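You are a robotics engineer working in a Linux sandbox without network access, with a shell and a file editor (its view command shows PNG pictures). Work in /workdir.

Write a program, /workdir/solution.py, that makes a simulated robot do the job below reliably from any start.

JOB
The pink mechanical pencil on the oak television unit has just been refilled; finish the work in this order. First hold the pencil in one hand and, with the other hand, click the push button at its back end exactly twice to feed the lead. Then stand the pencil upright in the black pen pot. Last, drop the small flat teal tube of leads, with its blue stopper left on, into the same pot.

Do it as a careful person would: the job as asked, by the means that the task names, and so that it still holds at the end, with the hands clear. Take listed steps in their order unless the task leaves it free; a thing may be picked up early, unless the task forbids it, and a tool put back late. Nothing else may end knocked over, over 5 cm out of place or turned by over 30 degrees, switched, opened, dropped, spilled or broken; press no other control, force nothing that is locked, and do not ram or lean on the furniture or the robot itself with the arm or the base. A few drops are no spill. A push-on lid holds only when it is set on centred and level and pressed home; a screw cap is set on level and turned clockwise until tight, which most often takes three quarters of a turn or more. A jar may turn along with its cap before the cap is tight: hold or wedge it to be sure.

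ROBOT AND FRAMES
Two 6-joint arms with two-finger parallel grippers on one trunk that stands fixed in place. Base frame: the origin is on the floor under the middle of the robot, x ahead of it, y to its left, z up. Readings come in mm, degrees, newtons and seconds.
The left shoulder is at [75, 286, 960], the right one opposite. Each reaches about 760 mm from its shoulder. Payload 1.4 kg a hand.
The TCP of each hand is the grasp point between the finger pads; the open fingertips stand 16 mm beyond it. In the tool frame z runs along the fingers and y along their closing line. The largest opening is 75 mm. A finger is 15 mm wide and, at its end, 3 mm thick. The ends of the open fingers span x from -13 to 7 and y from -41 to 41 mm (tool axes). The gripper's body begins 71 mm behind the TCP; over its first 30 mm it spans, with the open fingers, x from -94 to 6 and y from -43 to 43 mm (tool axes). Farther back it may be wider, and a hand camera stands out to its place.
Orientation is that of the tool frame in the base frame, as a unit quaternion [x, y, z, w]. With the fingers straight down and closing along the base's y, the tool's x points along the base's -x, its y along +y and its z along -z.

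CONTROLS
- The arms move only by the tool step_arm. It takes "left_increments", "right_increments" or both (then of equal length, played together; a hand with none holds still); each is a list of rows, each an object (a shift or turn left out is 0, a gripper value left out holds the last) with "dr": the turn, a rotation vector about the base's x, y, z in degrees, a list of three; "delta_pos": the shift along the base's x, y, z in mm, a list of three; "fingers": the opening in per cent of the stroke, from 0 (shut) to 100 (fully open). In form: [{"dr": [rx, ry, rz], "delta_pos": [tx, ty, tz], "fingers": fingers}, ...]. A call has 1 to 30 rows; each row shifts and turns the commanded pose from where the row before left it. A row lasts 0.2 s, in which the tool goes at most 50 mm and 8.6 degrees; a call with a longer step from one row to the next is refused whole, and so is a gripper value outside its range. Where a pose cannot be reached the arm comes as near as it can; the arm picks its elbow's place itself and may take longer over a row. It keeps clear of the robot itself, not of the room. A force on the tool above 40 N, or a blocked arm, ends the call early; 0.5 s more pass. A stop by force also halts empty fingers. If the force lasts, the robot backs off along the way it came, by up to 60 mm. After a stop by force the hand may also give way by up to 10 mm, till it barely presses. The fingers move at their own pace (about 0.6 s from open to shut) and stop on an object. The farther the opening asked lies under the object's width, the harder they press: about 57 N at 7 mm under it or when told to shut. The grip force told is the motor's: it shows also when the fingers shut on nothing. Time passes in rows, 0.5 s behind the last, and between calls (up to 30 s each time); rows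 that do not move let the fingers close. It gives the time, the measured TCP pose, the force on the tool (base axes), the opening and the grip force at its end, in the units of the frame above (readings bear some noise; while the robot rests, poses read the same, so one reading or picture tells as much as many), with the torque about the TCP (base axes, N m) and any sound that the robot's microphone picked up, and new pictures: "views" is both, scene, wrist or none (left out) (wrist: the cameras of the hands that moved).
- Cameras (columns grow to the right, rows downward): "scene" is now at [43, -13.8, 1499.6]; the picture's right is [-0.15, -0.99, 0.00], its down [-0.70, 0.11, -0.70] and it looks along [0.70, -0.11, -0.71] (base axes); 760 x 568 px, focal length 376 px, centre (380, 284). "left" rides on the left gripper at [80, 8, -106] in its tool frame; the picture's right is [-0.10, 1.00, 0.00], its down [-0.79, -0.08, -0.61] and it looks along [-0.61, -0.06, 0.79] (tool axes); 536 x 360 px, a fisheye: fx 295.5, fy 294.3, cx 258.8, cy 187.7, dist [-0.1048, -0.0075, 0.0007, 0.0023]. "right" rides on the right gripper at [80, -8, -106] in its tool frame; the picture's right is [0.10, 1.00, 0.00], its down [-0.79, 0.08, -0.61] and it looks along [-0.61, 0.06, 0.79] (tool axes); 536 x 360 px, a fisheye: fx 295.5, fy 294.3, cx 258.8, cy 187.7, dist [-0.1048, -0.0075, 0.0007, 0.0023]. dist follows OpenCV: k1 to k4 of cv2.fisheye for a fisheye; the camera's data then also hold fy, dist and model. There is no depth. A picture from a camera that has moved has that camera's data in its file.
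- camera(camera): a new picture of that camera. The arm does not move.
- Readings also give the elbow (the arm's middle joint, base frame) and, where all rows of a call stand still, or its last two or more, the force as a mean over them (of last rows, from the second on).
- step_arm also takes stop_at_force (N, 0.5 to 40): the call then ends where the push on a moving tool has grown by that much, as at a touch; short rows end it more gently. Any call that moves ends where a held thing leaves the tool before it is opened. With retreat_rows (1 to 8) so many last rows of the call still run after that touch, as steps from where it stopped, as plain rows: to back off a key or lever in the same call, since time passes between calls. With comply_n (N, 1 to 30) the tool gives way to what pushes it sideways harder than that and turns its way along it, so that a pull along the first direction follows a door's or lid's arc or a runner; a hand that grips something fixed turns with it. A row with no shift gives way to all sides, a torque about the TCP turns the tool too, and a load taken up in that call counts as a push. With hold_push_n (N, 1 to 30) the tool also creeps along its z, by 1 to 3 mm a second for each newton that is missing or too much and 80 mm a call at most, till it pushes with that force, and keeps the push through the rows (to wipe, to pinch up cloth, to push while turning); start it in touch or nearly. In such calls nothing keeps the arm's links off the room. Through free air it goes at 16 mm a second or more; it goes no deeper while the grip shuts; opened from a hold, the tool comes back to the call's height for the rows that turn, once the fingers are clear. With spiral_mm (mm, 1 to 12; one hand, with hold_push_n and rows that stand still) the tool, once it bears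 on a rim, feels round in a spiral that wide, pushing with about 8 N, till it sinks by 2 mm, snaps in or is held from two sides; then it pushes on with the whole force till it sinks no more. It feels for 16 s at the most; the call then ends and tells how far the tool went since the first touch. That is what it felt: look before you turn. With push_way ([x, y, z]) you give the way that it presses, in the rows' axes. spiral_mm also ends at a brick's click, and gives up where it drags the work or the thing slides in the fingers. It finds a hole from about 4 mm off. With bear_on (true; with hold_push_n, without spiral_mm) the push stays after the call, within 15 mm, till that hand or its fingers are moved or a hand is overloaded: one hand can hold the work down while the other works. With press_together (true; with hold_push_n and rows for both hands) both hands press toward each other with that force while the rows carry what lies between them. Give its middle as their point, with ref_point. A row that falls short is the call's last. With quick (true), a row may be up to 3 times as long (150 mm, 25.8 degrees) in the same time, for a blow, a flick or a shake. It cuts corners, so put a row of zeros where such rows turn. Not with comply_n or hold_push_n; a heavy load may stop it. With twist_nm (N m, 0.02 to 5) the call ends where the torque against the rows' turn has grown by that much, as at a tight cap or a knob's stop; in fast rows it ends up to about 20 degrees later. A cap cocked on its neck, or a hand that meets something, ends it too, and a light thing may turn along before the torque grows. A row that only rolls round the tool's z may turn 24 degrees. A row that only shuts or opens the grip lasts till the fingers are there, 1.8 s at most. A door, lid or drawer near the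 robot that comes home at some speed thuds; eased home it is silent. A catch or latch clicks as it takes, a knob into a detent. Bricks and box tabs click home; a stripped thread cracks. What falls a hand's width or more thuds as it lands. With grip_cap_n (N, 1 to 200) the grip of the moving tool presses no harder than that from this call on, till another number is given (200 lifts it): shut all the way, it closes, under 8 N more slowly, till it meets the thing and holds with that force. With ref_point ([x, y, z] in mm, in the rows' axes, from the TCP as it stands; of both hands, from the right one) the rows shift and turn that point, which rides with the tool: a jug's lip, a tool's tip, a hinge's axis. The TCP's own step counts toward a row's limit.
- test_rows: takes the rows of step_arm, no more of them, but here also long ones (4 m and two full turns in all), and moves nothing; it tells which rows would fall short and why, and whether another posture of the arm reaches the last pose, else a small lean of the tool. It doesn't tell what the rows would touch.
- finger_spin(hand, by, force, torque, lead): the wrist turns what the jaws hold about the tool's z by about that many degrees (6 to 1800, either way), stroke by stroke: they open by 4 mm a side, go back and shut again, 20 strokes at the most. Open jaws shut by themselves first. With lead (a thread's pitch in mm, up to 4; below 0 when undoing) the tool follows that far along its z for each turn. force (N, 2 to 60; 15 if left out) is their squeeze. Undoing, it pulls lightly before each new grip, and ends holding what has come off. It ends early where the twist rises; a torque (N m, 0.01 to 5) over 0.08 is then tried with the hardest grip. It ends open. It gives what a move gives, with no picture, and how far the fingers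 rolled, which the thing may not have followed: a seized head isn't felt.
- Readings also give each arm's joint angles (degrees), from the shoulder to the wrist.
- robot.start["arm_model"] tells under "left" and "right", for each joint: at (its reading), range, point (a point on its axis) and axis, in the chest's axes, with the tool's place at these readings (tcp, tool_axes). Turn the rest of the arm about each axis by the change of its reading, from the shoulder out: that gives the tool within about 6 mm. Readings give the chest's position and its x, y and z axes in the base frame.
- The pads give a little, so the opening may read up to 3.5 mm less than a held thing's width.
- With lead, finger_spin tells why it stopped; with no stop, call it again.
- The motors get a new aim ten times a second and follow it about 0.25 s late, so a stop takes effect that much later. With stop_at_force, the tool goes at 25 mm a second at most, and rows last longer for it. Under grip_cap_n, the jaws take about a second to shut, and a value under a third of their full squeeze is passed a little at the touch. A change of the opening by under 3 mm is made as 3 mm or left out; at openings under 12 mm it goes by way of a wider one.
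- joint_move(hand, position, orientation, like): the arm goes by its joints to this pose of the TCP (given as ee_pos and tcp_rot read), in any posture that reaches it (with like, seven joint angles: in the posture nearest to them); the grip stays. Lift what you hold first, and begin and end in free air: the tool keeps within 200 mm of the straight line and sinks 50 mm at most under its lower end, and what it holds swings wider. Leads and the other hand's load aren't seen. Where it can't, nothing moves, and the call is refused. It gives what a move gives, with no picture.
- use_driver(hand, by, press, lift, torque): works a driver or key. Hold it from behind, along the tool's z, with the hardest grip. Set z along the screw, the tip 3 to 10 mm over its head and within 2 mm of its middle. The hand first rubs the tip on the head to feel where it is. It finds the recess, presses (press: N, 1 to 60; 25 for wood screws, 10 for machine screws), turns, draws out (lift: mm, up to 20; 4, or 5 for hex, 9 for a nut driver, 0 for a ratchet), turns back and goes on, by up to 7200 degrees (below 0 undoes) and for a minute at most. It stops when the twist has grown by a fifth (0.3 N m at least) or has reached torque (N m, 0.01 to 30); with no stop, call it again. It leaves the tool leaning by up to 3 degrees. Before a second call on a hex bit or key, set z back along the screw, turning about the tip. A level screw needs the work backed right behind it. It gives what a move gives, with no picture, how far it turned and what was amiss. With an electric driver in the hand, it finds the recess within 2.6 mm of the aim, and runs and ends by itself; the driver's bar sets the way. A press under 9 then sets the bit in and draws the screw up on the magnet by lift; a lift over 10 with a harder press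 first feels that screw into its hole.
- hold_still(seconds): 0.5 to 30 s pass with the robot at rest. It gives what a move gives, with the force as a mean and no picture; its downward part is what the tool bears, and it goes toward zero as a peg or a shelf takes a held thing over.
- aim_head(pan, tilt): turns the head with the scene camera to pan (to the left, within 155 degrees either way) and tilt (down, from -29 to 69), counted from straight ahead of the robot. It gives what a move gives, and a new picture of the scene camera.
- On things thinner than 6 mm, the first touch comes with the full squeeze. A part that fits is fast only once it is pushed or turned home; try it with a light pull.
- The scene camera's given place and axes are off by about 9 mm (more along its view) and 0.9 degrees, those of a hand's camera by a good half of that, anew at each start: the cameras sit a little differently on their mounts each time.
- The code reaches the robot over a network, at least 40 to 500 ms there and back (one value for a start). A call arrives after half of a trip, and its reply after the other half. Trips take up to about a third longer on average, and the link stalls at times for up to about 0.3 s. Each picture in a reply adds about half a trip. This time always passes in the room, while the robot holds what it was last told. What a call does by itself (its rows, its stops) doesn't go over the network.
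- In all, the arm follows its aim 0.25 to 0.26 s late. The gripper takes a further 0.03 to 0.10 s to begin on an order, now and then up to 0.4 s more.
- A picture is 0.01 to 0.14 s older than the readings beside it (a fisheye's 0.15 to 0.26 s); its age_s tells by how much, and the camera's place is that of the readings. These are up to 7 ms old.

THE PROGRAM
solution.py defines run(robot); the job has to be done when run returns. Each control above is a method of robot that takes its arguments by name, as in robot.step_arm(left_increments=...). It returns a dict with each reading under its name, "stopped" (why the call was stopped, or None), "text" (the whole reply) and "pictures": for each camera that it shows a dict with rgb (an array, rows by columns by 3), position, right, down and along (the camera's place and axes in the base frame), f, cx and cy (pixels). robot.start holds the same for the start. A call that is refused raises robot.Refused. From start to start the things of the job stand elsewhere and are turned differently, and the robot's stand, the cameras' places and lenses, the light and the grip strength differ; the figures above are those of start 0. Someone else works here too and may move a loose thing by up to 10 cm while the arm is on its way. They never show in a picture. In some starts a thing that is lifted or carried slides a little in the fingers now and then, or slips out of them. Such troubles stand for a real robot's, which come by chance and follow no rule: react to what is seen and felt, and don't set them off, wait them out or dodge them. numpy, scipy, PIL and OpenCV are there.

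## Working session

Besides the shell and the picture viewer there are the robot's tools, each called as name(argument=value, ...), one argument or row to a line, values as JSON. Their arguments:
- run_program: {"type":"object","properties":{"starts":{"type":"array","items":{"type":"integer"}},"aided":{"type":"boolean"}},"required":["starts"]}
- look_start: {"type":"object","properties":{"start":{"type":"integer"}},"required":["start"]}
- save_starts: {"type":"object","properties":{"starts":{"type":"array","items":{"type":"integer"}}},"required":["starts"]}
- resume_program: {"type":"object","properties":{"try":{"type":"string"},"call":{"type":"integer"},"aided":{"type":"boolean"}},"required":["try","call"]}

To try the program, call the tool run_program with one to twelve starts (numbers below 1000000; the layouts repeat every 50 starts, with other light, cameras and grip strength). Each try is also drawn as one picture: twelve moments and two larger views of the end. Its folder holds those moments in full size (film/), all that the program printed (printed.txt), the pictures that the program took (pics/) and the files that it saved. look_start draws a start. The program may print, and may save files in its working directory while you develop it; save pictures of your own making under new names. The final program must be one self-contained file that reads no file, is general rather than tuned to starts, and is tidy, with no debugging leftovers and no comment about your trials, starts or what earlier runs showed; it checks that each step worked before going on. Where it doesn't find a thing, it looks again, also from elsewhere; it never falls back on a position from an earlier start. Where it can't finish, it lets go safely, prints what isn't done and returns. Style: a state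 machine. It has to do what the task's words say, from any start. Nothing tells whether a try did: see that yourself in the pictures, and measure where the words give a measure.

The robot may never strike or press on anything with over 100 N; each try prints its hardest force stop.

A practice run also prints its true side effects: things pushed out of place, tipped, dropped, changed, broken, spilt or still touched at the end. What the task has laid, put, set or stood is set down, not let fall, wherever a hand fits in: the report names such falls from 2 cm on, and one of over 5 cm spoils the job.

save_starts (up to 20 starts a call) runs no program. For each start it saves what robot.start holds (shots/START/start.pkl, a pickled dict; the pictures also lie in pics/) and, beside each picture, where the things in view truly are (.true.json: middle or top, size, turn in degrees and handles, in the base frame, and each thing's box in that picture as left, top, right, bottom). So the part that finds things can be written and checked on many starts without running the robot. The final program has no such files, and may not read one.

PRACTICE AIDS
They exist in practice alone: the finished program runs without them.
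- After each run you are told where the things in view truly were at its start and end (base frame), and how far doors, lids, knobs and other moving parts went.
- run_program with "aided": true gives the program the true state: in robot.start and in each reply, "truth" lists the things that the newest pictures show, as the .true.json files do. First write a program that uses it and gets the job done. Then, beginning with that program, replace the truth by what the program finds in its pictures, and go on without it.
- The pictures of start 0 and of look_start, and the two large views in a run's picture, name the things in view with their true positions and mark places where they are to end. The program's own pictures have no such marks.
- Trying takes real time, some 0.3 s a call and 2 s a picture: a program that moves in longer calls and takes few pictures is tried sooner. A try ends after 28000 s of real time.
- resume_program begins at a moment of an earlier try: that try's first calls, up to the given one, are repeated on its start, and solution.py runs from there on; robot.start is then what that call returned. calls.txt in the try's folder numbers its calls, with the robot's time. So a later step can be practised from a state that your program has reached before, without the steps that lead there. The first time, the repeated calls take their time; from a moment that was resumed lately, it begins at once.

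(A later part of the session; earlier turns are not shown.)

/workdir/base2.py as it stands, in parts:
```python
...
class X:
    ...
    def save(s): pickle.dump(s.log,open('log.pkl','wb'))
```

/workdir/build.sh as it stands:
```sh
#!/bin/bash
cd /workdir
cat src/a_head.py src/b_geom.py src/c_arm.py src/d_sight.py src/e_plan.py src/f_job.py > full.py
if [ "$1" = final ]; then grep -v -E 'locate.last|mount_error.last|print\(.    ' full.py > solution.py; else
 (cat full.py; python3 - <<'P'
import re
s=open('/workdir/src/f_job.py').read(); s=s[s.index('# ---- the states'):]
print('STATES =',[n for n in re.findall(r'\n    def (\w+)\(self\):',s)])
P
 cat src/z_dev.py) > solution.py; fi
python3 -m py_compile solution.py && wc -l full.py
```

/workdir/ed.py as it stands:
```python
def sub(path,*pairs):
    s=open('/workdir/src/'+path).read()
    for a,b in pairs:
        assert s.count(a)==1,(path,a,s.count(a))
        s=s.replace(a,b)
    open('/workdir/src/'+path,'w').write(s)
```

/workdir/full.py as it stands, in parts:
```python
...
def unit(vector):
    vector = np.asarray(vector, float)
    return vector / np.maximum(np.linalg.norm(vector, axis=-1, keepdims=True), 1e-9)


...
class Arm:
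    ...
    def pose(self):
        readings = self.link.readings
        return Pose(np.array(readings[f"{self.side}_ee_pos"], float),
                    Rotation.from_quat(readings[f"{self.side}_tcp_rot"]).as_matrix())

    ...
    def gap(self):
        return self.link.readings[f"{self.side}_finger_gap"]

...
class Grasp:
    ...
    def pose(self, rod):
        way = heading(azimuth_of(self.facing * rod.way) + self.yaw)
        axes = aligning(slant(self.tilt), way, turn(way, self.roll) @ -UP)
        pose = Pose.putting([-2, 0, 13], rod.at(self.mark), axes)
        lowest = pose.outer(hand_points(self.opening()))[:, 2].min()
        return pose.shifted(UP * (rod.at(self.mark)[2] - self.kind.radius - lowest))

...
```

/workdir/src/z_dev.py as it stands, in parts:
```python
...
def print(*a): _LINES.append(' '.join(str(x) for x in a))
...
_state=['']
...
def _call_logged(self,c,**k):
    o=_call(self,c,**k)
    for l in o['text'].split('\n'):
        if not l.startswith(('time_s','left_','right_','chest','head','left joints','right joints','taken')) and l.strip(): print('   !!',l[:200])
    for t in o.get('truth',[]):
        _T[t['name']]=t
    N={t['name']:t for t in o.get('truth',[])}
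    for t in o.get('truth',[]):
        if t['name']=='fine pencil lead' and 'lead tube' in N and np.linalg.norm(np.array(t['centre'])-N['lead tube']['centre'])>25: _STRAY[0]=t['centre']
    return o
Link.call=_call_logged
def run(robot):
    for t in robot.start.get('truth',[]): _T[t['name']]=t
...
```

```bash
cd /workdir && ls runs/046_start543320/pics | grep png; echo; ls runs/046_start565533/pics | grep png; tail -60 runs/046_start543320/calls.txt | cut -c1-160
```

```text
000_left.png
000_right.png
000_scene.png
002_left.png
004_right.png
008_scene.png
009_scene.png
012_scene.png
013_right.png
015_right.png
025_right.png
039_right.png
040_scene.png
043_right.png
046_left.png
048_left.png
056_left.png
058_left.png
066_left.png
069_scene.png
071_right.png
078_left.png
083_left.png
087_left.png
090_left.png
095_left.png
100_left.png
104_left.png
108_left.png
121_left.png
123_scene.png
124_scene.png
126_scene.png
127_left.png
129_left.png
141_left.png
152_left.png
155_left.png
157_left.png
162_left.png
170_left.png

000_left.png
000_right.png
000_scene.png
002_left.png
004_right.png
008_scene.png
009_scene.png
012_scene.png
013_right.png
018_right.png
025_right.png
039_right.png
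040_scene.png
043_right.png
046_left.png
048_left.png
056_left.png
061_left.png
069_left.png
071_scene.png
073_right.png
077_left.png
082_left.png
084_left.png
089_left.png
094_left.png
098_left.png
102_left.png
115_left.png
117_scene.png
118_scene.png
120_scene.png
121_left.png
123_left.png
136_left.png
149_left.png
152_left.png
156_left.png
161_left.png
168_left.png
83 172.9 s camera
84 175.6 s step_arm
85 177.9 s step_arm
86 178.1 s camera
87 182.8 s step_arm
88 185.1 s step_arm
89 186.4 s step_arm
90 187.7 s step_arm
91 188.8 s step_arm
92 190.5 s step_arm
93 193.3 s step_arm
94 195.2 s step_arm
95 198.1 s step_arm
96 200.4 s step_arm
97 200.6 s camera
98 205.5 s step_arm
99 206.7 s aim_head
100 207.0 s camera
101 213.3 s step_arm
102 213.6 s camera
103 214.5 s camera
104 218.3 s step_arm
105 218.5 s camera
106 220.9 s step_arm
107 222.6 s step_arm
108 224.4 s step_arm
109 225.7 s step_arm
110 227.0 s step_arm
111 228.3 s step_arm
112 229.7 s step_arm
113 231.0 s step_arm
114 232.3 s step_arm
115 233.6 s step_arm
116 233.8 s camera
117 235.5 s step_arm
118 238.0 s step_arm
119 239.3 s step_arm
120 240.7 s step_arm
121 242.0 s step_arm
122 244.2 s step_arm
123 245.7 s step_arm
124 248.0 s step_arm
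125 250.1 s step_arm
126 250.4 s camera
127 257.1 s step_arm
128 257.3 s camera
129 262.6 s step_arm
130 262.8 s camera
131 266.5 s step_arm
132 268.4 s step_arm
133 271.2 s step_arm
134 271.4 s camera
135 274.3 s step_arm
136 276.2 s step_arm
137 277.9 s step_arm
138 280.5 s step_arm
139 283.4 s step_arm
140 285.9 s step_arm
141 286.1 s camera
142 290.6 s step_arm
```

```bash
cd /workdir && python3 - <<'P'
from PIL import Image
A=['runs/046_start543320/pics/%s_left.png'%n for n in ('104','108','121','155','162','170')]
B=['runs/046_start565533/pics/%s_left.png'%n for n in ('098','102','115','152','161','168')]
im=Image.new('RGB',(536*3,360*4))
for i,p in enumerate(A+B): im.paste(Image.open(p).convert('RGB'),(536*(i%3),360*(i//3)))
im.save('/tmp/lean46.png')
P
```

```text
(no output)
```

View /tmp/lean46.png

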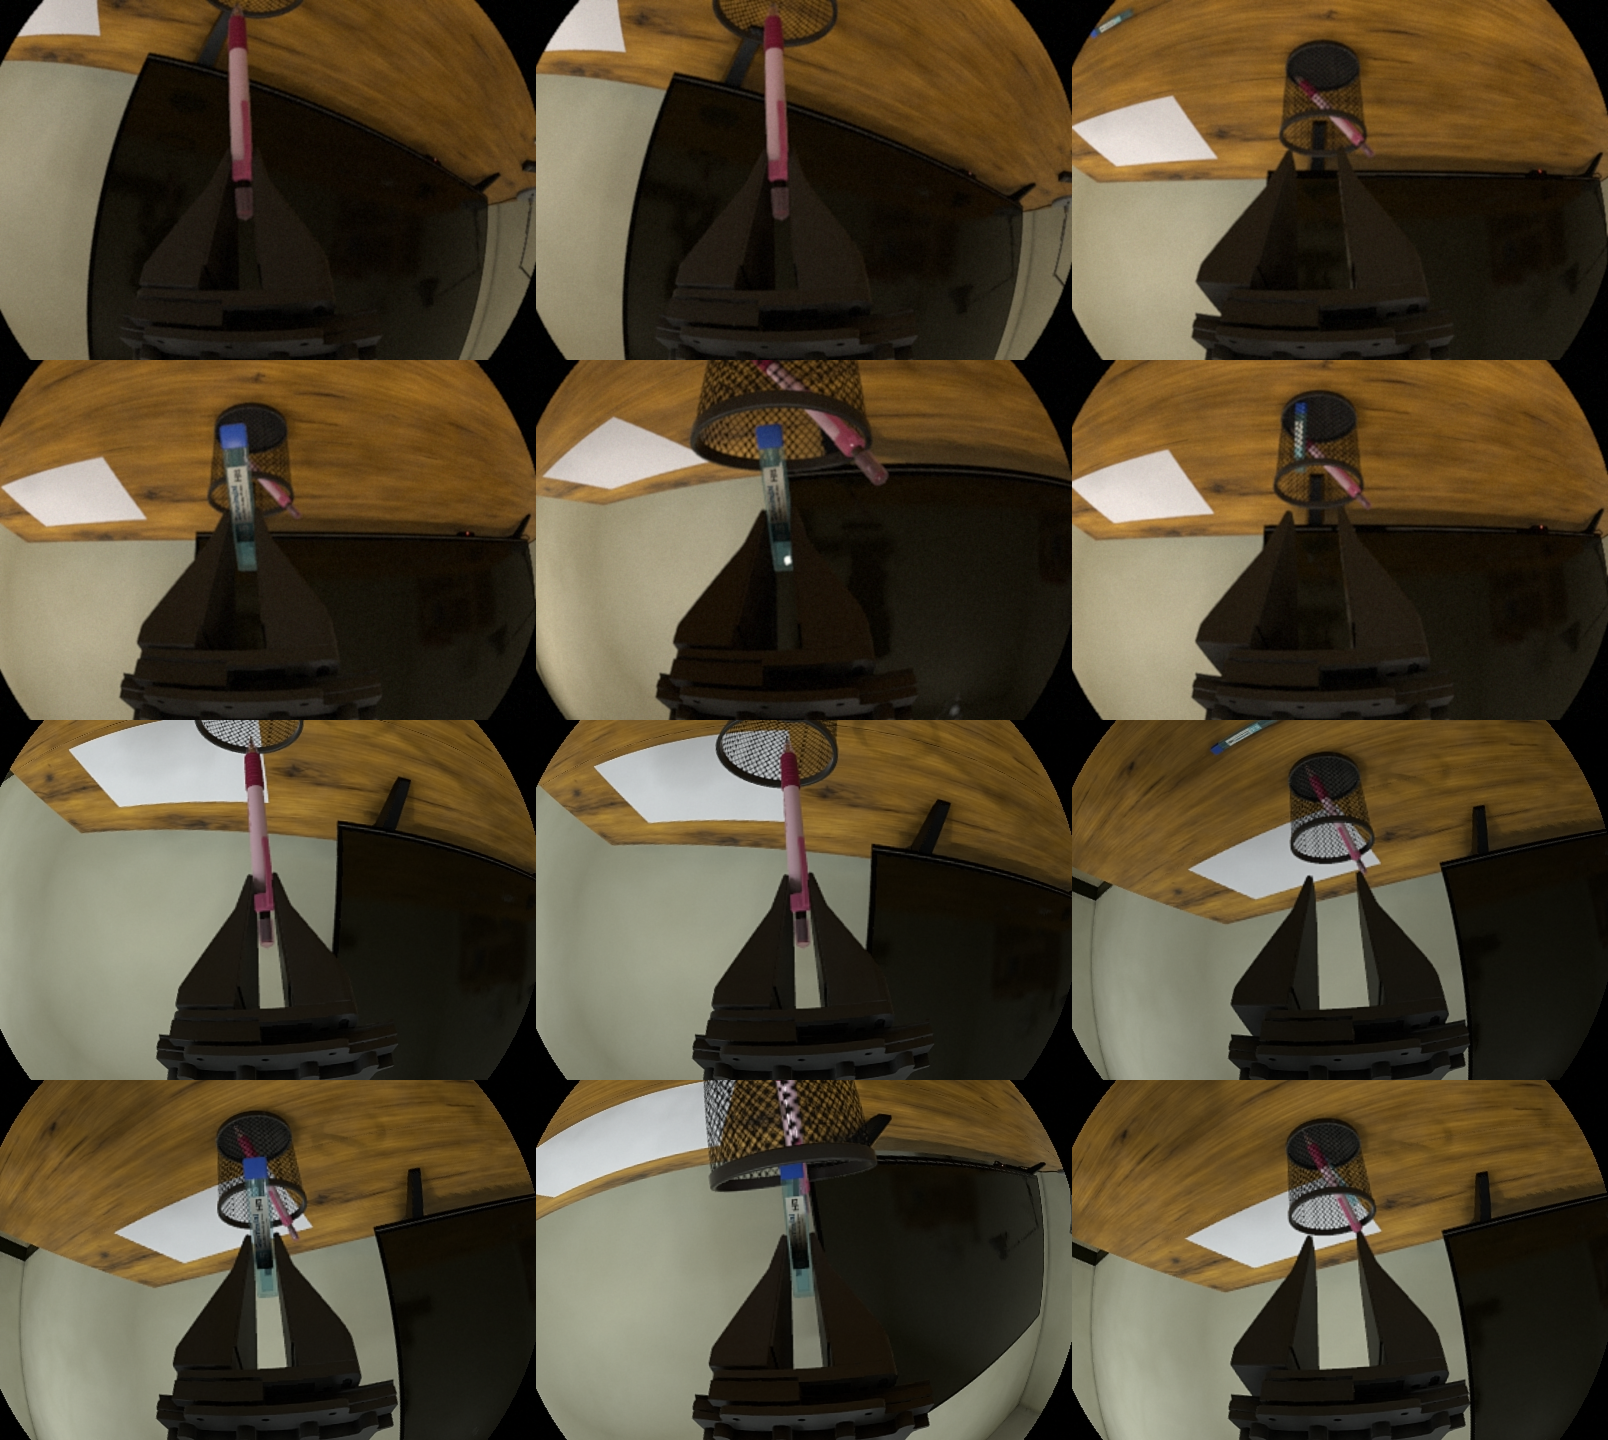

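```bash
cd /workdir && cp -r src src_v3 && python3 - <<'P'
from ed import sub
import inspect, ed
print(inspect.getsource(ed))
P
cat lg.py | head -40
```

```text
def sub(path,*pairs):
    s=open('/workdir/src/'+path).read()
    for a,b in pairs:
        assert s.count(a)==1,(path,a,s.count(a))
        s=s.replace(a,b)
    open('/workdir/src/'+path,'w').write(s)

from vis import *
def load(run): return pickle.load(open(f'/workdir/runs/{run}/log.pkl','rb'))
KINDS={k.name:k for k in (PENCIL,TUBE,POT)}
def pic(run,i,sc=1.0,fits=True,L=None):
    e=(L or load(run))[i]; v=View(e['pic']); im=None
    im=draw(e['pic'],v,None,None,sc)
    if fits:
        for n,g,l,r in e['fits']:
            if r: draw(e['pic'],v,KINDS[n],Rod(*r),sc,im)
    cv2.putText(im,f"{run} #{i} {e['state']}",(5,15),0,0.5,(0,255,255),1); return im
if __name__=='__main__':
    cols,sc=int(sys.argv[1]),float(sys.argv[2]); ims=[]
    for a in sys.argv[3:]:
        run,idx=a.split(':'); L=load(run)
        ims+=[pic(run,int(i),sc,L=L) for i in idx.split(',')]
    mont(ims,cols)
```

```bash
cd /workdir && python3 - <<'P'
from ed import sub
sub('z_dev.py',("""    N={t['name']:t for t in o.get('truth',[])}
""","""    N={t['name']:t for t in o.get('truth',[])}
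    if _state[0] in ('stand_pencil','check_pot','drop_tube','right_pencil') and 'pink pencil button' in N and 'mechanical pencil' in N and 'pen pot' in _T:
        pot=np.array(_T['pen pot']['centre'],float)-[0,0,49]; b=np.array(N['pink pencil button']['handles'][0],float); cc=np.array(N['mechanical pencil']['centre'],float); w=unit(cc-b)
        a=_job[0].left
        print(f"      P {c} t={o.get('time_s')} tilt {N['mechanical pencil'].get('tilt')} btn {b-pot} tip {b+139*w-pot} pot {pot} tcp {a.pose().place-pot} gap {a.gap()} F {o.get('left_contact_force')}")
"""))
P
./build.sh
```

```text
1379 full.py
```

run_program(
  starts=[543320,565533,510003,532217],
  aided=true,
)

```text
start 543320: the program ran to its end; ended at 274 s after 133 calls; force stops 0; side effects: none; picture: runs/047_start543320/film.png
truly, at the start (base frame, mm): mechanical pencil middle [550.0, -61.0, 716.0], turned 0.0 degrees; pen pot middle [682.0, 339.0, 759.0], turned -122.0 degrees; lead tube middle [550.0, 114.0, 713.0], turned 0.0 degrees
truly, at the end (base frame, mm): mechanical pencil middle [689.0, 345.0, 764.0], turned 179.0 degrees; pink pencil button middle [674.0, 380.0, 819.0], slid to -0.0 (shut 0.0, open 3.0); pen pot middle [686.0, 344.0, 759.0], turned -119.0 degrees; lead tube middle [689.0, 326.0, 747.0], turned -41.0 degrees; lead tube cap middle [666.0, 322.0, 722.0], turned -41.0 degrees; pen middle [550.0, 850.0, 715.0], turned -90.0 degrees; top grey drawer middle [521.0, 740.0, 549.0], slid to 0.0 (shut 0.0, open 400.0)
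truly, parts that move: top grey drawer slides from 0 (shut) to 400 (open) mm: 0 at the start, 0 to 0 on the way, 0 at the end; pink pencil button slides from 0 (shut) to 3 (open) mm: -0 at the start, -0 to 3 on the way, -0 at the end; wood door turns from 0 (shut) to 100 (open) degrees: 0 at the start, 0 to 0 on the way, 0 at the end
The job is done.
END t 273.9 click click

start 565533: the program ran to its end; ended at 265 s after 136 calls; force stops 0; side effects: none; picture: runs/047_start565533/film.png
truly, at the start (base frame, mm): mechanical pencil middle [550.0, -111.0, 716.0], turned 0.0 degrees; pen pot middle [659.0, 100.0, 759.0], turned -116.0 degrees; lead tube middle [550.0, 64.0, 713.0], turned 0.0 degrees
truly, at the end (base frame, mm): mechanical pencil middle [659.0, 102.0, 763.0], turned -53.0 degrees; pink pencil button middle [697.0, 109.0, 819.0], slid to -0.0 (shut 0.0, open 3.0); pen pot middle [660.0, 102.0, 759.0], turned -115.0 degrees; lead tube middle [651.0, 127.0, 753.0], turned -89.0 degrees; pen middle [450.0, 800.0, 715.0], turned -90.0 degrees; pen middle [550.0, 800.0, 715.0], turned -90.0 degrees; top grey drawer middle [521.0, 690.0, 549.0], slid to 0.0 (shut 0.0, open 400.0)
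truly, parts that move: top grey drawer slides from 0 (shut) to 400 (open) mm: 0 at the start, 0 to 0 on the way, 0 at the end; pink pencil button slides from 0 (shut) to 3 (open) mm: -0 at the start, -0 to 3 on the way, -0 at the end; wood door turns from 0 (shut) to 100 (open) degrees: 0 at the start, 0 to 0 on the way, 0 at the end
The job is done.
END t 264.8 click click

start 510003: the program ran to its end; ended at 279 s after 127 calls; force stops 0; side effects: none; picture: runs/047_start510003/film.png
truly, at the start (base frame, mm): mechanical pencil middle [500.0, -111.0, 716.0], turned 0.0 degrees; pen pot middle [602.0, 270.0, 759.0], turned -168.0 degrees; lead tube middle [500.0, 64.0, 713.0], turned 0.0 degrees
truly, at the end (base frame, mm): mechanical pencil middle [614.0, 298.0, 773.0], turned -177.0 degrees; pink pencil button middle [618.0, 313.0, 840.0], slid to -0.0 (shut 0.0, open 3.0); pen pot middle [609.0, 275.0, 759.0], turned -165.0 degrees; lead tube middle [623.0, 269.0, 750.0], turned -94.0 degrees; lead tube cap middle [605.0, 267.0, 721.0], turned -94.0 degrees; pen middle [400.0, 800.0, 715.0], turned -90.0 degrees; pen middle [500.0, 800.0, 715.0], turned -90.0 degrees; top grey drawer middle [471.0, 690.0, 549.0], slid to 0.0 (shut 0.0, open 400.0)
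truly, parts that move: top grey drawer slides from 0 (shut) to 400 (open) mm: 0 at the start, 0 to 0 on the way, 0 at the end; pink pencil button slides from 0 (shut) to 3 (open) mm: -0 at the start, -0 to 3 on the way, -0 at the end; wood door turns from 0 (shut) to 100 (open) degrees: 0 at the start, 0 to 0 on the way, 0 at the end
The job is done.
END t 278.5 click click

start 532217: the program ran to its end; ended at 377 s after 180 calls; force stops 0; side effects: none; picture: runs/047_start532217/film.png
truly, at the start (base frame, mm): mechanical pencil middle [550.0, -161.0, 716.0], turned 0.0 degrees; pen pot middle [601.0, 105.0, 759.0], turned -2.0 degrees; lead tube middle [550.0, 14.0, 713.0], turned 0.0 degrees
truly, at the end (base frame, mm): mechanical pencil middle [617.0, 127.0, 773.0], turned 131.0 degrees; pink pencil button middle [624.0, 139.0, 840.0], slid to -0.0 (shut 0.0, open 3.0); pen pot middle [603.0, 107.0, 759.0], turned -3.0 degrees; lead tube middle [605.0, 106.0, 734.0], turned -98.0 degrees; pen middle [450.0, 750.0, 715.0], turned -90.0 degrees; pen middle [550.0, 750.0, 715.0], turned -90.0 degrees; top grey drawer middle [521.0, 640.0, 549.0], slid to 0.0 (shut 0.0, open 400.0); lead tube cap middle [575.0, 110.0, 719.0], turned -98.0 degrees
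truly, parts that move: top grey drawer slides from 0 (shut) to 400 (open) mm: 0 at the start, 0 to 0 on the way, 0 at the end; pink pencil button slides from 0 (shut) to 3 (open) mm: -0 at the start, -0 to 3 on the way, -0 at the end; wood door turns from 0 (shut) to 100 (open) degrees: 0 at the start, 0 to 0 on the way, 0 at the end
The job is done.
END t 376.6 click click
```

```bash
cd /workdir && for s in 543320 565533 510003 532217; do echo "#### $s"; awk '/== stand_pencil/{f=1} /== survey/{f=0} f' runs/047_start$s/log.txt | grep -v '^    patch' | cut -c1-210; done
```

```text
#### 543320
== stand_pencil t=149.3 clicks 2
      P step_arm t=154.9 tilt 6 btn [-110.   -2.  232.] tip [-124.    -7.2   93.8] pot [682. 339. 710.] tcp [-114.2   -1.2  216.3] gap 8.8 F [1.0, -1.1, -1.9]
  swing left at [567.8 337.8 926.3] trail [ 0.5  1.1 10.4] gap 8.8 q [-4 28 87 26 90  0]
      P step_arm t=156.8 tilt 9 btn [-110.   -2.  204.] tip [-132.8   -7.3   67. ] pot [682. 339. 710.] tcp [-115.8   -3.4  187.5] gap 8.8 F [-2.4, 0.2, 0.6]
  swing left at [566.2 335.6 897.5] trail [-1.9  1.2 -5.4] gap 8.8 q [-4 32 86 26 90  1]
      P camera t=None tilt 9 btn [-110.   -2.  204.] tip [-132.6   -7.2   66.9] pot [682. 339. 710.] tcp [-115.8   -3.4  187.5] gap 8.8 F None
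    see#21 left pencil [82 82 82 82 82 49] end [570.3 335.7 916.2] way [-13   0 -99] err [1.1 1.5 3.9] tool [-14.2  -0.3 -12.9] [68  1 73]
    see#21 left pen pot [51 51 51 27 17 17] end [684.5 337.6 811.7] way [   4    3 -100] err [ 4.5 -0.1  3.8] tool [-47.   -7.  138.1] [54  3 84]
  find_entry -> {'mark': 139, 'offset': array([ -8.5,  15.9, -93.9]), 'way': array([ 0.1, -0.2, -1. ]), 'fingers': array([0.9, 0.4, 0. ])}
      P step_arm t=160.4 tilt 6 btn [-109.   -2.  231.] tip [-124.7   -7.2   93. ] pot [682. 339. 710.] tcp [-113.3   -2.4  215.3] gap 8.8 F [0.2, 0.0, -1.4]
  swing left at [568.7 336.6 925.3] trail [-0.4  0.5  7.5] gap 8.8 q [-4 29 86 26 90  0]
      P step_arm t=164.1 tilt 14 btn [ -7.  26. 304.] tip [  8.8  -3.8 169.1] pot [682. 339. 710.] tcp [ -7.5  22.3 289. ] gap 8.8 F [-4.4, -1.3, -1.6]
  swing left at [674.5 361.3 999. ] trail [-0.9  2.  -6. ] gap 8.8 q [-6 51 37 45 94 21]
      P step_arm t=166.3 tilt 13 btn [ -6.  27. 258.] tip [ -0.8  -4.2 122.7] pot [682. 339. 710.] tcp [ -7.7  22.7 242.8] gap 8.8 F [-7.6, -0.9, -0.8]
  swing left at [674.3 361.7 952.8] trail [-0.2  0.3 -7. ] gap 8.8 q [-6 55 38 44 94 21]
      P camera t=None tilt 13 btn [ -6.  27. 258.] tip [ -0.8  -4.2 122.7] pot [682. 339. 710.] tcp [ -7.7  22.7 242.8] gap 8.8 F None
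    see#22 left pencil [84 84 84 84 84 50] end [673.5 365.4 971.8] way [  6 -17 -98] err [-0.4  3.8  5.2] tool [-13.4  -0.1 -14. ] [67  1 74]
  find_entry -> {'mark': 139, 'offset': array([ -8.5,  15.9, -93.9]), 'way': array([ 0.1, -0.2, -1. ]), 'fingers': array([0.9, 0.4, 0. ])}
      P step_arm t=169.0 tilt 13 btn [ -5.  27. 262.] tip [  0.3  -4.6 126.7] pot [682. 339. 710.] tcp [ -6.7  21.1 246.8] gap 8.8 F [-8.3, -1.1, -1.8]
  swing left at [675.3 360.1 956.8] trail [ 0.1 -1.4 -6.4] gap 8.8 q [-6 56 36 46 93 21]
      P step_arm t=171.6 tilt 13 btn [ -5.  28. 219.] tip [-1.5 -3.6 83.7] pot [682. 339. 710.] tcp [ -7.1  23.2 205.2] gap 8.8 F [7.4, 1.1, 0.9]
  slide left at [674.9 362.2 915.2] trail [0.6 1.4 6.4] gap 8.8 q [-6 54 48 36 94 21]
      P camera t=None tilt 13 btn [ -5.  28. 219.] tip [-1.5 -3.6 83.7] pot [682. 339. 710.] tcp [ -7.1  23.2 205.2] gap 8.8 F None
    see#23 left pen pot [32 32 32 32 32  7] end [685.6 346.3 810.8] way [   0   -2 -100] err [3.8 6.5 2.9] tool [67.2  1.9 82.1] [65 18 74]
      P step_arm t=176.3 tilt 13 btn [ -7.  39. 151.] tip [-3.5  7.4 15.7] pot [682. 339. 710.] tcp [ -9.4  34.8 136.3] gap 8.8 F [-0.3, -0.5, 2.2]
  slide left at [672.6 373.8 846.3] trail [ -2.6   0.9 -10.6] gap 8.8 q [-8 56 60 21 93 20]
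      P step_arm t=178.6 tilt 14 btn [ -8.  41. 141.] tip [-2.7  7.7  6.1] pot [682. 342. 710.] tcp [ -9.8  37.4 126.3] gap 8.8 F [1.6, -1.6, 1.5]
  slide left at [672.2 379.4 836.3] trail [-2.5  5.2 -5.9] gap 8.8 q [-8 57 62 19 92 19]
      P step_arm t=179.9 tilt 14 btn [ -8.  41. 140.] tip [-2.7  7.7  5.1] pot [683. 343. 710.] tcp [-10.3  37.1 124.9] gap 8.8 F [1.1, -1.4, 3.2]
  push left at [672.7 380.1 834.9] trail [-3.   4.5 -8.5] gap 8.8 q [-8 57 62 18 92 19]
      P step_arm t=181.2 tilt 14 btn [ -8.  41. 140.] tip [-1.   7.7  5.2] pot [683. 343. 710.] tcp [ -9.6  37.3 124.5] gap 8.8 F [-2.0, -0.2, 2.7]
  push left at [673.4 380.3 834.5] trail [ -3.7   4.3 -12.1] gap 8.8 q [-8 57 62 18 92 19]
      P step_arm t=182.6 tilt 14 btn [ -9.  40. 140.] tip [-2.   8.4  4.8] pot [686. 344. 710.] tcp [-10.9  36.9 124.6] gap 8.8 F [2.4, -1.7, 4.1]
  push left at [675.1 380.9 834.6] trail [ -5.4   3.7 -16.2] gap 8.8 q [-8 57 62 17 91 19]
      P step_arm t=183.7 tilt 14 btn [ -9.  40. 140.] tip [-0.2  8.4  4.9] pot [686. 344. 710.] tcp [-10.5  36.2 125. ] gap 8.8 F [-1.0, 0.0, 0.0]
      P step_arm t=185.4 tilt 14 btn [ -9.  40. 140.] tip [-0.2  8.4  4.9] pot [686. 344. 710.] tcp [-10.5  36.4 125. ] gap 21.8 F [1.1, -0.4, 1.1]
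  set_fingers left at [675.5 380.4 835. ] trail [-0.4  0.5 -0.4] gap 21.8 q [-8 57 63 17 91 19]
      P step_arm t=188.2 tilt 35 btn [-14.  42. 119.] tip [ 12.4 -32.1   4.4] pot [686. 344. 710.] tcp [-25.8  37.1 146.6] gap 21.8 F [6.4, 0.8, -1.0]
  slide left at [660.2 381.1 856.6] trail [ 1.   1.8 11.4] gap 21.8 q [-9 52 66 19 91 19]
      P step_arm t=191.1 tilt 35 btn [-14.  42. 119.] tip [ 12.4 -32.1   4.4] pot [686. 344. 710.] tcp [-74.3  27.1 205.8] gap 21.8 F [5.6, 1.2, 0.4]
  slide left at [611.7 371.1 915.8] trail [-1.  -0.3  9. ] gap 21.8 q [-8 37 79 22 92 19]
== check_pot t=191.1 clicks 2
      P step_arm t=193.4 tilt 35 btn [-14.  42. 119.] tip [ 12.4 -32.1   4.4] pot [686. 344. 710.] tcp [-115.2   -6.7  183.8] gap 21.8 F [5.8, 0.8, -0.8]
  swing left at [570.8 337.3 893.8] trail [ 0.3 -1.6 10. ] gap 21.8 q [-4 34 84 28 90  0]
      P camera t=None tilt 35 btn [-14.  42. 119.] tip [ 12.4 -32.1   4.4] pot [686. 344. 710.] tcp [-115.2   -6.7  183.8] gap 21.8 F None
    see#24 left pen pot [58 58 58 58 58 58] end [691.5 342.  811.3] way [   2    3 -100] err [ 6.7 -0.5  3.3] tool [-52.9  -3.9 136.3] [54  3 84]
    see#24 left pencil [65 65 65 65 65 30] end [672.1 382.4 837.2] way [ 20 -51 -84] err [ 1.1 -1.   7.8] tool [-54.1  37.7 105.6] [ 34 -52  79]
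#### 565533
== stand_pencil t=137.5 clicks 2
      P step_arm t=144.0 tilt 5 btn [-86.  20. 241.] tip [-94.8  30.5 102.7] pot [659. 100. 710.] tcp [-92.3  25.7 223.5] gap 8.7 F [-1.6, -0.5, -1.6]
  swing left at [566.7 125.7 933.5] trail [1.6 1.9 9.1] gap 8.7 q [19 34 76 31 90  0]
      P step_arm t=145.8 tilt 8 btn [-88.  22. 208.] tip [-103.7   34.2   70.4] pot [659. 100. 710.] tcp [-95.2  27.  190. ] gap 8.7 F [-3.1, 1.8, 1.0]
  swing left at [563.8 127.  900. ] trail [ 1.   1.8 -4.5] gap 8.7 q [19 38 76 31 90  0]
      P camera t=None tilt 8 btn [-88.  22. 208.] tip [-103.7   34.2   70.4] pot [659. 100. 710.] tcp [-95.2  27.  190. ] gap 8.7 F None
    see#21 left pencil [84 84 84 84 53 53] end [575.8 122.4 918. ] way [-16   5 -99] err [ 1.6 -2.4  2. ] tool [-20.8  -0.4  -7.4] [70  0 71]
    see#21 left pen pot [65 65 65 65 65 17] end [658.5  97.  811.8] way [   0   -4 -100] err [-0.7 -5.1  3.8] tool [-30.8   2.8 129.2] [56 -4 83]
  find_entry -> {'mark': 139, 'offset': array([ -6.8,  13. , -93.9]), 'way': array([-0.1, -0.2, -1. ]), 'fingers': array([1., 0., 0.])}
      P step_arm t=149.4 tilt 3 btn [-87.  22. 274.] tip [-88.8  29.  135.2] pot [659. 100. 710.] tcp [-92.7  26.5 256.5] gap 8.7 F [1.0, -1.6, -2.2]
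  swing left at [566.3 126.5 966.5] trail [ 1.7  0.3 13. ] gap 8.7 q [19 30 77 31 90  0]
      P step_arm t=152.8 tilt 10 btn [  1.  29. 259.] tip [ -2.5   2.8 122.5] pot [659. 100. 710.] tcp [ -4.3  28.2 242.8] gap 8.7 F [-0.3, -0.5, 1.7]
  swing left at [654.7 128.2 952.8] trail [ 1.   1.9 -4.4] gap 8.7 q [15 57 35 46 91 21]
      P camera t=None tilt 10 btn [  1.  29. 259.] tip [ -2.5   2.8 122.5] pot [659. 100. 710.] tcp [ -4.3  28.2 242.8] gap 8.7 F None
    see#22 left pencil [85 85 85 85 85 54] end [666.9 132.2 971.5] way [ -7 -23 -97] err [3.5 0.2 4.8] tool [-21.7  -0.6  -6.5] [70  0 71]
  find_entry -> {'mark': 139, 'offset': array([ -6.8,  13. , -93.9]), 'way': array([-0.1, -0.2, -1. ]), 'fingers': array([1., 0., 0.])}
      P step_arm t=155.2 tilt 11 btn [ -1.  29. 251.] tip [ -6.3   4.5 114.3] pot [659. 100. 710.] tcp [ -6.9  28.  235.7] gap 8.7 F [8.2, -2.8, 2.5]
  swing left at [652.1 128.  945.7] trail [ 1.2 -0.3  9.4] gap 8.7 q [15 55 39 43 91 21]
      P step_arm t=157.5 tilt 11 btn [ -1.  30. 217.] tip [-6.2  3.8 80.6] pot [659. 100. 710.] tcp [ -6.8  28.  201.4] gap 8.7 F [6.4, -1.9, 0.3]
      P step_arm t=159.1 tilt 11 btn [  2.  29. 222.] tip [-1.5  0.7 86. ] pot [659. 100. 710.] tcp [ -3.7  27.4 207. ] gap 8.7 F [7.6, -2.6, 0.4]
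  slide left at [655.3 127.4 917. ] trail [2.2 0.2 9.3] gap 8.7 q [15 54 49 34 90 21]
      P camera t=None tilt 11 btn [  2.  29. 222.] tip [-1.5  0.7 86. ] pot [659. 100. 710.] tcp [ -3.7  27.4 207. ] gap 8.7 F None
    see#23 left pen pot [47 47 47 47 47 32] end [658.6  97.4 815.4] way [  -1   -2 -100] err [-0.7 -3.8  7.4] tool [67.9 -4.9 81.2] [65 22 73]
      P step_arm t=163.4 tilt 11 btn [ -7.  32. 154.] tip [-10.5   5.4  17.6] pot [659. 100. 710.] tcp [-13.4  29.  137.6] gap 8.7 F [0.0, 0.2, 1.7]
  slide left at [645.6 129.  847.6] trail [-1.8 -0.2 -8. ] gap 8.7 q [15 53 66 18 91 21]
      P step_arm t=165.5 tilt 11 btn [ -2.  39. 151.] tip [-3.7 12.8 14.5] pot [659. 100. 710.] tcp [ -7.8  37.6 134.2] gap 8.7 F [-2.2, -0.1, 1.7]
      P step_arm t=167.3 tilt 11 btn [ -8.  38. 141.] tip [-11.5  11.4   4.6] pot [659. 102. 710.] tcp [-13.7  36.7 124.9] gap 8.7 F [2.2, -1.3, 1.3]
  slide left at [645.3 138.7 834.9] trail [-0.4  2.  -6.6] gap 8.7 q [14 54 67 16 90 20]
      P step_arm t=168.5 tilt 11 btn [ -8.  38. 141.] tip [-11.5  11.4   4.6] pot [659. 102. 710.] tcp [-13.5  36.7 124.5] gap 8.7 F [-1.5, 0.3, 1.8]
  push left at [645.5 138.7 834.5] trail [ -0.6   2.  -10.2] gap 8.7 q [14 54 67 16 90 20]
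      P step_arm t=169.7 tilt 11 btn [ -7.  38. 141.] tip [-10.5   9.7   5. ] pot [660. 102. 710.] tcp [-13.2  36.3 124.3] gap 8.7 F [-7.0, 0.6, 3.5]
  push left at [646.8 138.3 834.3] trail [ -1.9   2.4 -14. ] gap 8.7 q [14 54 67 16 90 20]
      P step_arm t=170.7 tilt 11 btn [ -7.  38. 141.] tip [-10.5   9.7   5. ] pot [660. 102. 710.] tcp [-13.3  35.5 124.8] gap 8.7 F [-4.3, 1.0, 0.3]
      P step_arm t=172.1 tilt 35 btn [ 43.   8. 119.] tip [-33.7  -5.9   3.9] pot [660. 102. 710.] tcp [-13.2  35.6 124.8] gap 21.8 F [-3.8, 0.7, 0.4]
  set_fingers left at [646.8 137.6 834.8] trail [-0.   0.7 -0.5] gap 21.8 q [14 54 67 16 90 20]
      P step_arm t=174.7 tilt 35 btn [ 43.   8. 119.] tip [-33.7  -5.9   3.9] pot [660. 102. 710.] tcp [-24.8  43.3 149.1] gap 21.8 F [4.8, -1.5, -2.1]
  slide left at [635.2 145.3 859.1] trail [0.7 1.4 8.4] gap 21.8 q [13 50 70 18 89 20]
      P step_arm t=177.5 tilt 35 btn [ 43.   8. 119.] tip [-33.7  -5.9   3.9] pot [660. 102. 710.] tcp [-73.   55.6 209.9] gap 21.8 F [5.8, -1.7, 0.4]
  slide left at [587.  157.6 919.9] trail [-0.2  1.3  7.7] gap 21.8 q [13 35 81 23 89 19]
== check_pot t=177.5 clicks 2
      P step_arm t=179.7 tilt 35 btn [ 43.   8. 119.] tip [-33.7  -5.9   3.9] pot [660. 102. 710.] tcp [-108.5   35.   194.8] gap 21.8 F [-0.7, 0.8, -0.9]
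  swing left at [551.5 137.  904.8] trail [ 0.8 -4.1  8.7] gap 21.8 q [18 34 81 30 90  0]
      P camera t=None tilt 35 btn [ 43.   8. 119.] tip [-33.7  -5.9   3.9] pot [660. 102. 710.] tcp [-108.5   35.   194.8] gap 21.8 F None
    see#24 left pen pot [72 72 72 72 72 37] end [658.8  95.9 812.1] way [   1   -6 -100] err [-0.6 -8.9  4.1] tool [-41.1  -5.4 141.7] [55 -5 84]
    see#24 left pencil [63 63 63 63 63 43] end [696.4 106.1 833.3] way [-50 -16 -85] err [-1.6 -8.   3.9] tool [-79.8  16.4 142.9] [ 83 -31  45]
#### 510003
== stand_pencil t=151.9 clicks 2
      P step_arm t=157.1 tilt 8 btn [-80.  17. 207.] tip [-101.1   10.    69.8] pot [602. 270. 710.] tcp [-82.6  15.9 188.3] gap 8.7 F [-1.1, -0.3, -1.3]
  swing left at [519.4 285.9 898.3] trail [1.6 2.4 7.8] gap 8.7 q [  2  22 101  22  90   0]
      P camera t=None tilt 8 btn [-80.  17. 207.] tip [-101.1   10.    69.8] pot [602. 270. 710.] tcp [-82.6  15.9 188.3] gap 8.7 F None
    see#21 left pencil [82 82 82 82 82 50] end [521.9 286.  918.4] way [-13   1 -99] err [1.6 3.6 2.1] tool [-13.5   0.2 -15.1] [67  0 74]
    see#21 left pen pot [55 55 55 55 55 13] end [603.6 273.2 809.3] way [   3    4 -100] err [3.1 5.  1.4] tool [-18.8 -10.9 121.2] [54  4 84]
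  find_entry -> {'mark': 139, 'offset': array([ -2.4,  21. , -93.9]), 'way': array([-0. , -0.2, -1. ]), 'fingers': array([ 1., -0.,  0.])}
      P step_arm t=161.3 tilt 3 btn [-78.  17. 266.] tip [-81.5  10.  127.2] pot [602. 270. 710.] tcp [-77.9  15.7 247.7] gap 8.7 F [1.1, -0.1, -1.4]
  swing left at [524.1 285.7 957.7] trail [0.1 0.8 7.8] gap 8.7 q [  2  15 100  22  90   0]
      P step_arm t=164.2 tilt 12 btn [  7.  28. 261.] tip [ -1.8  -1.9 125.5] pot [602. 270. 710.] tcp [  6.4  23.1 241.6] gap 8.7 F [-6.9, -1.5, -2.1]
  swing left at [608.4 293.1 951.6] trail [ 0.2  2.1 -4. ] gap 8.7 q [-3 36 70 33 80  2]
      P camera t=None tilt 12 btn [  7.  28. 261.] tip [ -1.8  -1.9 125.5] pot [602. 270. 710.] tcp [  6.4  23.1 241.6] gap 8.7 F None
    see#22 left pencil [81 81 81 81 52 52] end [608.1 296.4 971.9] way [ -3 -16 -99] err [1.6 2.7 1. ] tool [-13.   -0.  -15.9] [67  0 75]
  find_entry -> {'mark': 139, 'offset': array([ -2.4,  21. , -93.9]), 'way': array([-0. , -0.2, -1. ]), 'fingers': array([ 1., -0.,  0.])}
      P step_arm t=168.0 tilt 12 btn [  8.  28. 225.] tip [-2.4  0.1 89.2] pot [602. 270. 710.] tcp [  7.5  23.2 204.9] gap 8.7 F [-5.7, 0.2, 0.2]
  slide left at [609.5 293.2 914.9] trail [-1.4  2.7 -8.5] gap 8.7 q [-3 38 75 27 79  2]
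      P camera t=None tilt 12 btn [  8.  28. 225.] tip [-2.4  0.1 89.2] pot [602. 270. 710.] tcp [  7.5  23.2 204.9] gap 8.7 F None
    see#23 left pen pot [39 39 39 39 36 11] end [608.2 274.8 805.9] way [  -2    3 -100] err [ 5.   6.4 -2.1] tool [71.3 -0.8 84.6] [65 19 74]
      P step_arm t=173.2 tilt 12 btn [  8.  38. 150.] tip [-0.8  8.1 14.5] pot [602. 270. 710.] tcp [  7.6  32.9 130.3] gap 8.7 F [-0.7, -0.1, 1.3]
  slide left at [609.6 302.9 840.3] trail [-2.9  2.7 -9.1] gap 8.7 q [-4 43 84 13 79  1]
      P step_arm t=175.7 tilt 13 btn [ 10.  40. 141.] tip [ 1.2 10.1  5.5] pot [604. 275. 710.] tcp [  9.5  35.2 121. ] gap 8.7 F [-4.6, -2.3, 0.2]
  slide left at [613.5 310.2 831. ] trail [ 0.8  5.4 -4.4] gap 8.7 q [-5 45 84 12 78  0]
      P step_arm t=177.1 tilt 13 btn [ 10.  40. 141.] tip [ 1.3 10.5  5.5] pot [604. 275. 710.] tcp [  9.3  35.4 120.4] gap 8.7 F [-5.8, -1.6, 3.0]
  push left at [613.3 310.4 830.4] trail [ 1.   5.2 -7.8] gap 8.7 q [-5 45 84 12 78  0]
      P step_arm t=178.5 tilt 13 btn [  9.  40. 141.] tip [ 0.3 10.5  5.5] pot [606. 275. 710.] tcp [  9.2  35.4 120.2] gap 8.7 F [-5.4, -0.7, 2.4]
  push left at [615.2 310.4 830.2] trail [ -1.    5.2 -11.6] gap 8.7 q [-5 45 84 11 78  0]
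      P step_arm t=180.0 tilt 12 btn [  9.  40. 141.] tip [ 2.  10.4  5.4] pot [609. 275. 710.] tcp [  9.3  35.8 120.3] gap 8.7 F [-2.5, -1.4, 3.1]
  push left at [618.3 310.8 830.3] trail [ -4.1   4.8 -15.7] gap 8.7 q [-5 45 83 10 78  0]
      P step_arm t=181.2 tilt 12 btn [  9.  40. 141.] tip [ 2.  10.4  5.4] pot [609. 275. 710.] tcp [  9.4  34.1 121.3] gap 8.7 F [-0.4, 0.8, -0.3]
      P step_arm t=183.0 tilt 12 btn [  9.  40. 141.] tip [ 2.  10.4  5.4] pot [609. 275. 710.] tcp [  9.4  34.4 121.3] gap 21.8 F [-2.6, 0.0, -0.3]
  set_fingers left at [618.4 309.4 831.3] trail [-0.1  1.4 -1. ] gap 21.8 q [-5 45 84 10 78  0]
      P step_arm t=185.8 tilt 12 btn [  9.  40. 141.] tip [ 2.  10.4  5.4] pot [609. 275. 710.] tcp [ -0.3  38.8 148.5] gap 21.8 F [6.7, 0.5, -0.1]
  slide left at [608.7 313.8 858.5] trail [-2.6  2.   5.5] gap 21.8 q [-5 41 84 15 77  0]
      P step_arm t=188.8 tilt 12 btn [  9.  40. 141.] tip [ 2.  10.4  5.4] pot [609. 275. 710.] tcp [-45.4  49.  214.9] gap 21.8 F [6.6, 0.9, -0.5]
  slide left at [563.6 324.  924.9] trail [-3.5  1.4  2.4] gap 21.8 q [-7 27 91 22 77 -2]
== check_pot t=188.8 clicks 2
      P step_arm t=191.2 tilt 12 btn [  9.  40. 141.] tip [ 2.  10.4  5.4] pot [609. 275. 710.] tcp [-113.7    4.6  186.9] gap 21.8 F [4.1, 0.5, -0.7]
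  swing left at [495.3 279.6 896.9] trail [-0.6 -0.3  2.1] gap 21.8 q [  3  17 108  19  90   0]
      P camera t=None tilt 12 btn [  9.  40. 141.] tip [ 2.  10.4  5.4] pot [609. 275. 710.] tcp [-113.7    4.6  186.9] gap 21.8 F None
    see#24 left pen pot [63 63 63 63 63 63] end [612.7 275.3 808.5] way [   2    4 -100] err [4.8 2.1 0.6] tool [-45.1   1.5 139.9] [56  5 83]
    see#24 left pencil [64 64 64 64 46 46] end [622.4 312.9 852.2] way [ -4 -17 -99] err [5.2 2.  2.4] tool [-77.   39.2 108.6] [ 60 -16  79]
#### 532217
== stand_pencil t=152.8 clicks 2
      P step_arm t=158.2 tilt 11 btn [-107.   42.  198.] tip [-131.4   56.    61.9] pot [601. 105. 710.] tcp [-113.8   43.2  186.2] gap 9.0 F [-0.6, 0.5, -2.7]
  swing left at [487.2 148.2 896.2] trail [3.3 0.9 7. ] gap 9.0 q [ 20  21 103  21  90   0]
      P camera t=None tilt 11 btn [-107.   42.  198.] tip [-131.4   56.    61.9] pot [601. 105. 710.] tcp [-113.8   43.2  186.2] gap 9.0 F None
    see#21 left pencil [89 89 89 89 89 89] end [496.3 144.8 912.3] way [-16   6 -99] err [ 4.2 -5.2  5.4] tool [-17.2  -0.1  -7.7] [70  1 71]
    see#21 left pen pot [56 56 56 56 56 11] end [605.6 102.4 819.4] way [   4   -5 -100] err [ 6.7 -4.9 11.5] tool [-60.3  -3.6 135.5] [52 -3 85]
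  find_entry -> {'mark': 139, 'offset': array([  4.3,  13.8, -93.8]), 'way': array([-0.1, -0.2, -1. ]), 'fingers': array([ 0.9, -0.3,  0. ])}
      P step_arm t=162.3 tilt 4 btn [-103.   41.  260.] tip [-110.    49.8  121.5] pot [601. 105. 710.] tcp [-107.9   42.   249.1] gap 9.0 F [1.4, -1.2, -0.4]
  swing left at [493.1 147.  959.1] trail [-0.2 -0.1  5.2] gap 9.0 q [ 19  13 102  22  90   0]
      P step_arm t=165.8 tilt 12 btn [  8.  30. 340.] tip [ 11.5   3.4 203.6] pot [601. 105. 710.] tcp [  3.8  29.2 330.3] gap 9.0 F [-5.1, 0.8, -3.0]
  swing left at [ 604.8  134.2 1040.3] trail [ 0.1 -0.5 -4.1] gap 9.0 q [12 33 62 34 76  4]
      P step_arm t=168.1 tilt 12 btn [ 14.  28. 262.] tip [ -1.7   5.3 125.8] pot [601. 105. 710.] tcp [  7.4  25.7 251.6] gap 9.0 F [-1.3, -0.8, 0.9]
  swing left at [608.4 130.7 961.6] trail [ 0.2 -1.3 -6.6] gap 9.0 q [13 40 64 32 76  4]
      P camera t=None tilt 12 btn [ 14.  28. 262.] tip [ -1.7   5.3 125.8] pot [601. 105. 710.] tcp [  7.4  25.7 251.6] gap 9.0 F None
    see#22 left pencil [88 88 88 88 88 52] end [615.9 132.  978.4] way [ -8 -21 -97] err [ 3.8 -4.6  8.4] tool [-16.7  -0.3  -7.8] [70  0 72]
  find_entry -> {'mark': 139, 'offset': array([  4.3,  13.8, -93.8]), 'way': array([-0.1, -0.2, -1. ]), 'fingers': array([ 0.9, -0.3,  0. ])}
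      P step_arm t=171.9 tilt 12 btn [ 13.  29. 226.] tip [-2.7  6.3 89.8] pot [601. 105. 710.] tcp [  7.2  27.6 215.7] gap 8.8 F [-0.9, -0.2, 1.7]
  slide left at [608.2 132.6 925.7] trail [ 2.   2.4 -6.8] gap 8.8 q [13 41 70 25 76  4]
      P camera t=None tilt 12 btn [ 13.  29. 226.] tip [-2.7  6.3 89.8] pot [601. 105. 710.] tcp [  7.2  27.6 215.7] gap 8.8 F None
    see#23 left pen pot [39 39 39 39  9  9] end [607.3 101.2 815.9] way [   3   -3 -100] err [ 7.7 -5.4  7.9] tool [71.4 -4.2 89.1] [65 21 73]
      P step_arm t=177.0 tilt 12 btn [ 15.  29. 149.] tip [-2.7  6.  13. ] pot [601. 105. 710.] tcp [  9.   27.8 138.8] gap 8.8 F [0.7, -0.4, 1.6]
  slide left at [610.  132.8 848.8] trail [-0.1  2.2 -5.9] gap 8.8 q [12 46 79 12 76  4]
      P step_arm t=179.2 tilt 12 btn [ 21.  35. 142.] tip [ 5.1 10.3  6.1] pot [601. 106. 710.] tcp [ 15.2  33.3 131.9] gap 8.8 F [-3.7, -0.1, 0.5]
  slide left at [616.2 139.3 841.9] trail [ 1.8  4.1 -3.4] gap 8.8 q [11 48 78 11 75  3]
      P step_arm t=180.6 tilt 12 btn [ 21.  35. 141.] tip [ 6.9 10.3  5. ] pot [602. 106. 710.] tcp [ 15.5  33.3 130.8] gap 8.8 F [-1.1, -0.9, 1.4]
  push left at [617.5 139.3 840.8] trail [ 0.5  4.1 -6.3] gap 8.8 q [11 48 78 10 75  3]
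      P step_arm t=182.0 tilt 12 btn [ 22.  34. 141.] tip [8.  9.6 4.9] pot [602. 107. 710.] tcp [ 16.4  32.8 130.3] gap 8.8 F [-2.2, 0.0, 2.4]
  push left at [618.4 139.8 840.3] trail [-0.4  3.6 -9.8] gap 8.8 q [11 48 78 10 74  3]
      P step_arm t=183.4 tilt 12 btn [ 23.  33. 141.] tip [ 9.  10.3  4.6] pot [603. 107. 710.] tcp [ 16.8  32.3 129.9] gap 8.8 F [-2.6, -0.7, 3.1]
  push left at [619.8 139.3 839.9] trail [ -1.8   4.1 -13.4] gap 8.8 q [11 48 78  9 74  3]
      P step_arm t=184.6 tilt 12 btn [ 23.  33. 141.] tip [ 9.  10.3  4.6] pot [603. 107. 710.] tcp [ 16.8  31.2 131.3] gap 8.8 F [0.4, 0.6, 0.5]
      P step_arm t=186.4 tilt 12 btn [ 22.  34. 141.] tip [8.  9.6 4.9] pot [603. 107. 710.] tcp [ 16.7  31.  131.3] gap 21.8 F [0.9, -0.1, 0.3]
  set_fingers left at [619.7 138.  841.3] trail [ 0.1  1.3 -1.4] gap 21.8 q [11 48 78 10 74  3]
      P step_arm t=189.1 tilt 12 btn [ 22.  34. 141.] tip [8.  9.6 4.9] pot [603. 107. 710.] tcp [  7.6  40.7 156.3] gap 21.8 F [3.6, -2.2, -1.7]
  slide left at [610.6 147.7 866.3] trail [-1.   2.1  6.6] gap 21.8 q [11 44 79 14 74  2]
      P step_arm t=192.1 tilt 12 btn [ 22.  34. 141.] tip [8.  9.6 4.9] pot [603. 107. 710.] tcp [-34.   68.5 217.4] gap 21.8 F [3.4, -1.1, -0.4]
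  slide left at [569.  175.5 927.4] trail [-3.   1.1  3.9] gap 21.8 q [ 8 30 87 21 72  0]
== check_pot t=192.1 clicks 2
      P step_arm t=194.3 tilt 12 btn [ 22.  34. 141.] tip [8.  9.6 4.9] pot [603. 107. 710.] tcp [-101.8   32.7  196. ] gap 21.8 F [3.7, -1.9, 0.2]
  swing left at [501.2 139.7 906. ] trail [-3.2  0.9  2.3] gap 21.8 q [20 24 97 25 90  0]
      P camera t=None tilt 12 btn [ 22.  34. 141.] tip [8.  9.6 4.9] pot [603. 107. 710.] tcp [-101.8   32.7  196. ] gap 21.8 F None
    see#24 left pen pot [66 66 66 66 66 35] end [607.2 100.9 818.8] way [   4   -4 -100] err [ 6.1 -8.3 10.9] tool [-43.1  -0.4 136. ] [53 -3 85]
    see#24 left pencil [71 71 71 71 71 71] end [630.5 135.9 858.2] way [ -7 -23 -97] err [ 7.7 -8.8  9.5] tool [-73.7  40.6 109.2] [ 55 -24  80]
```

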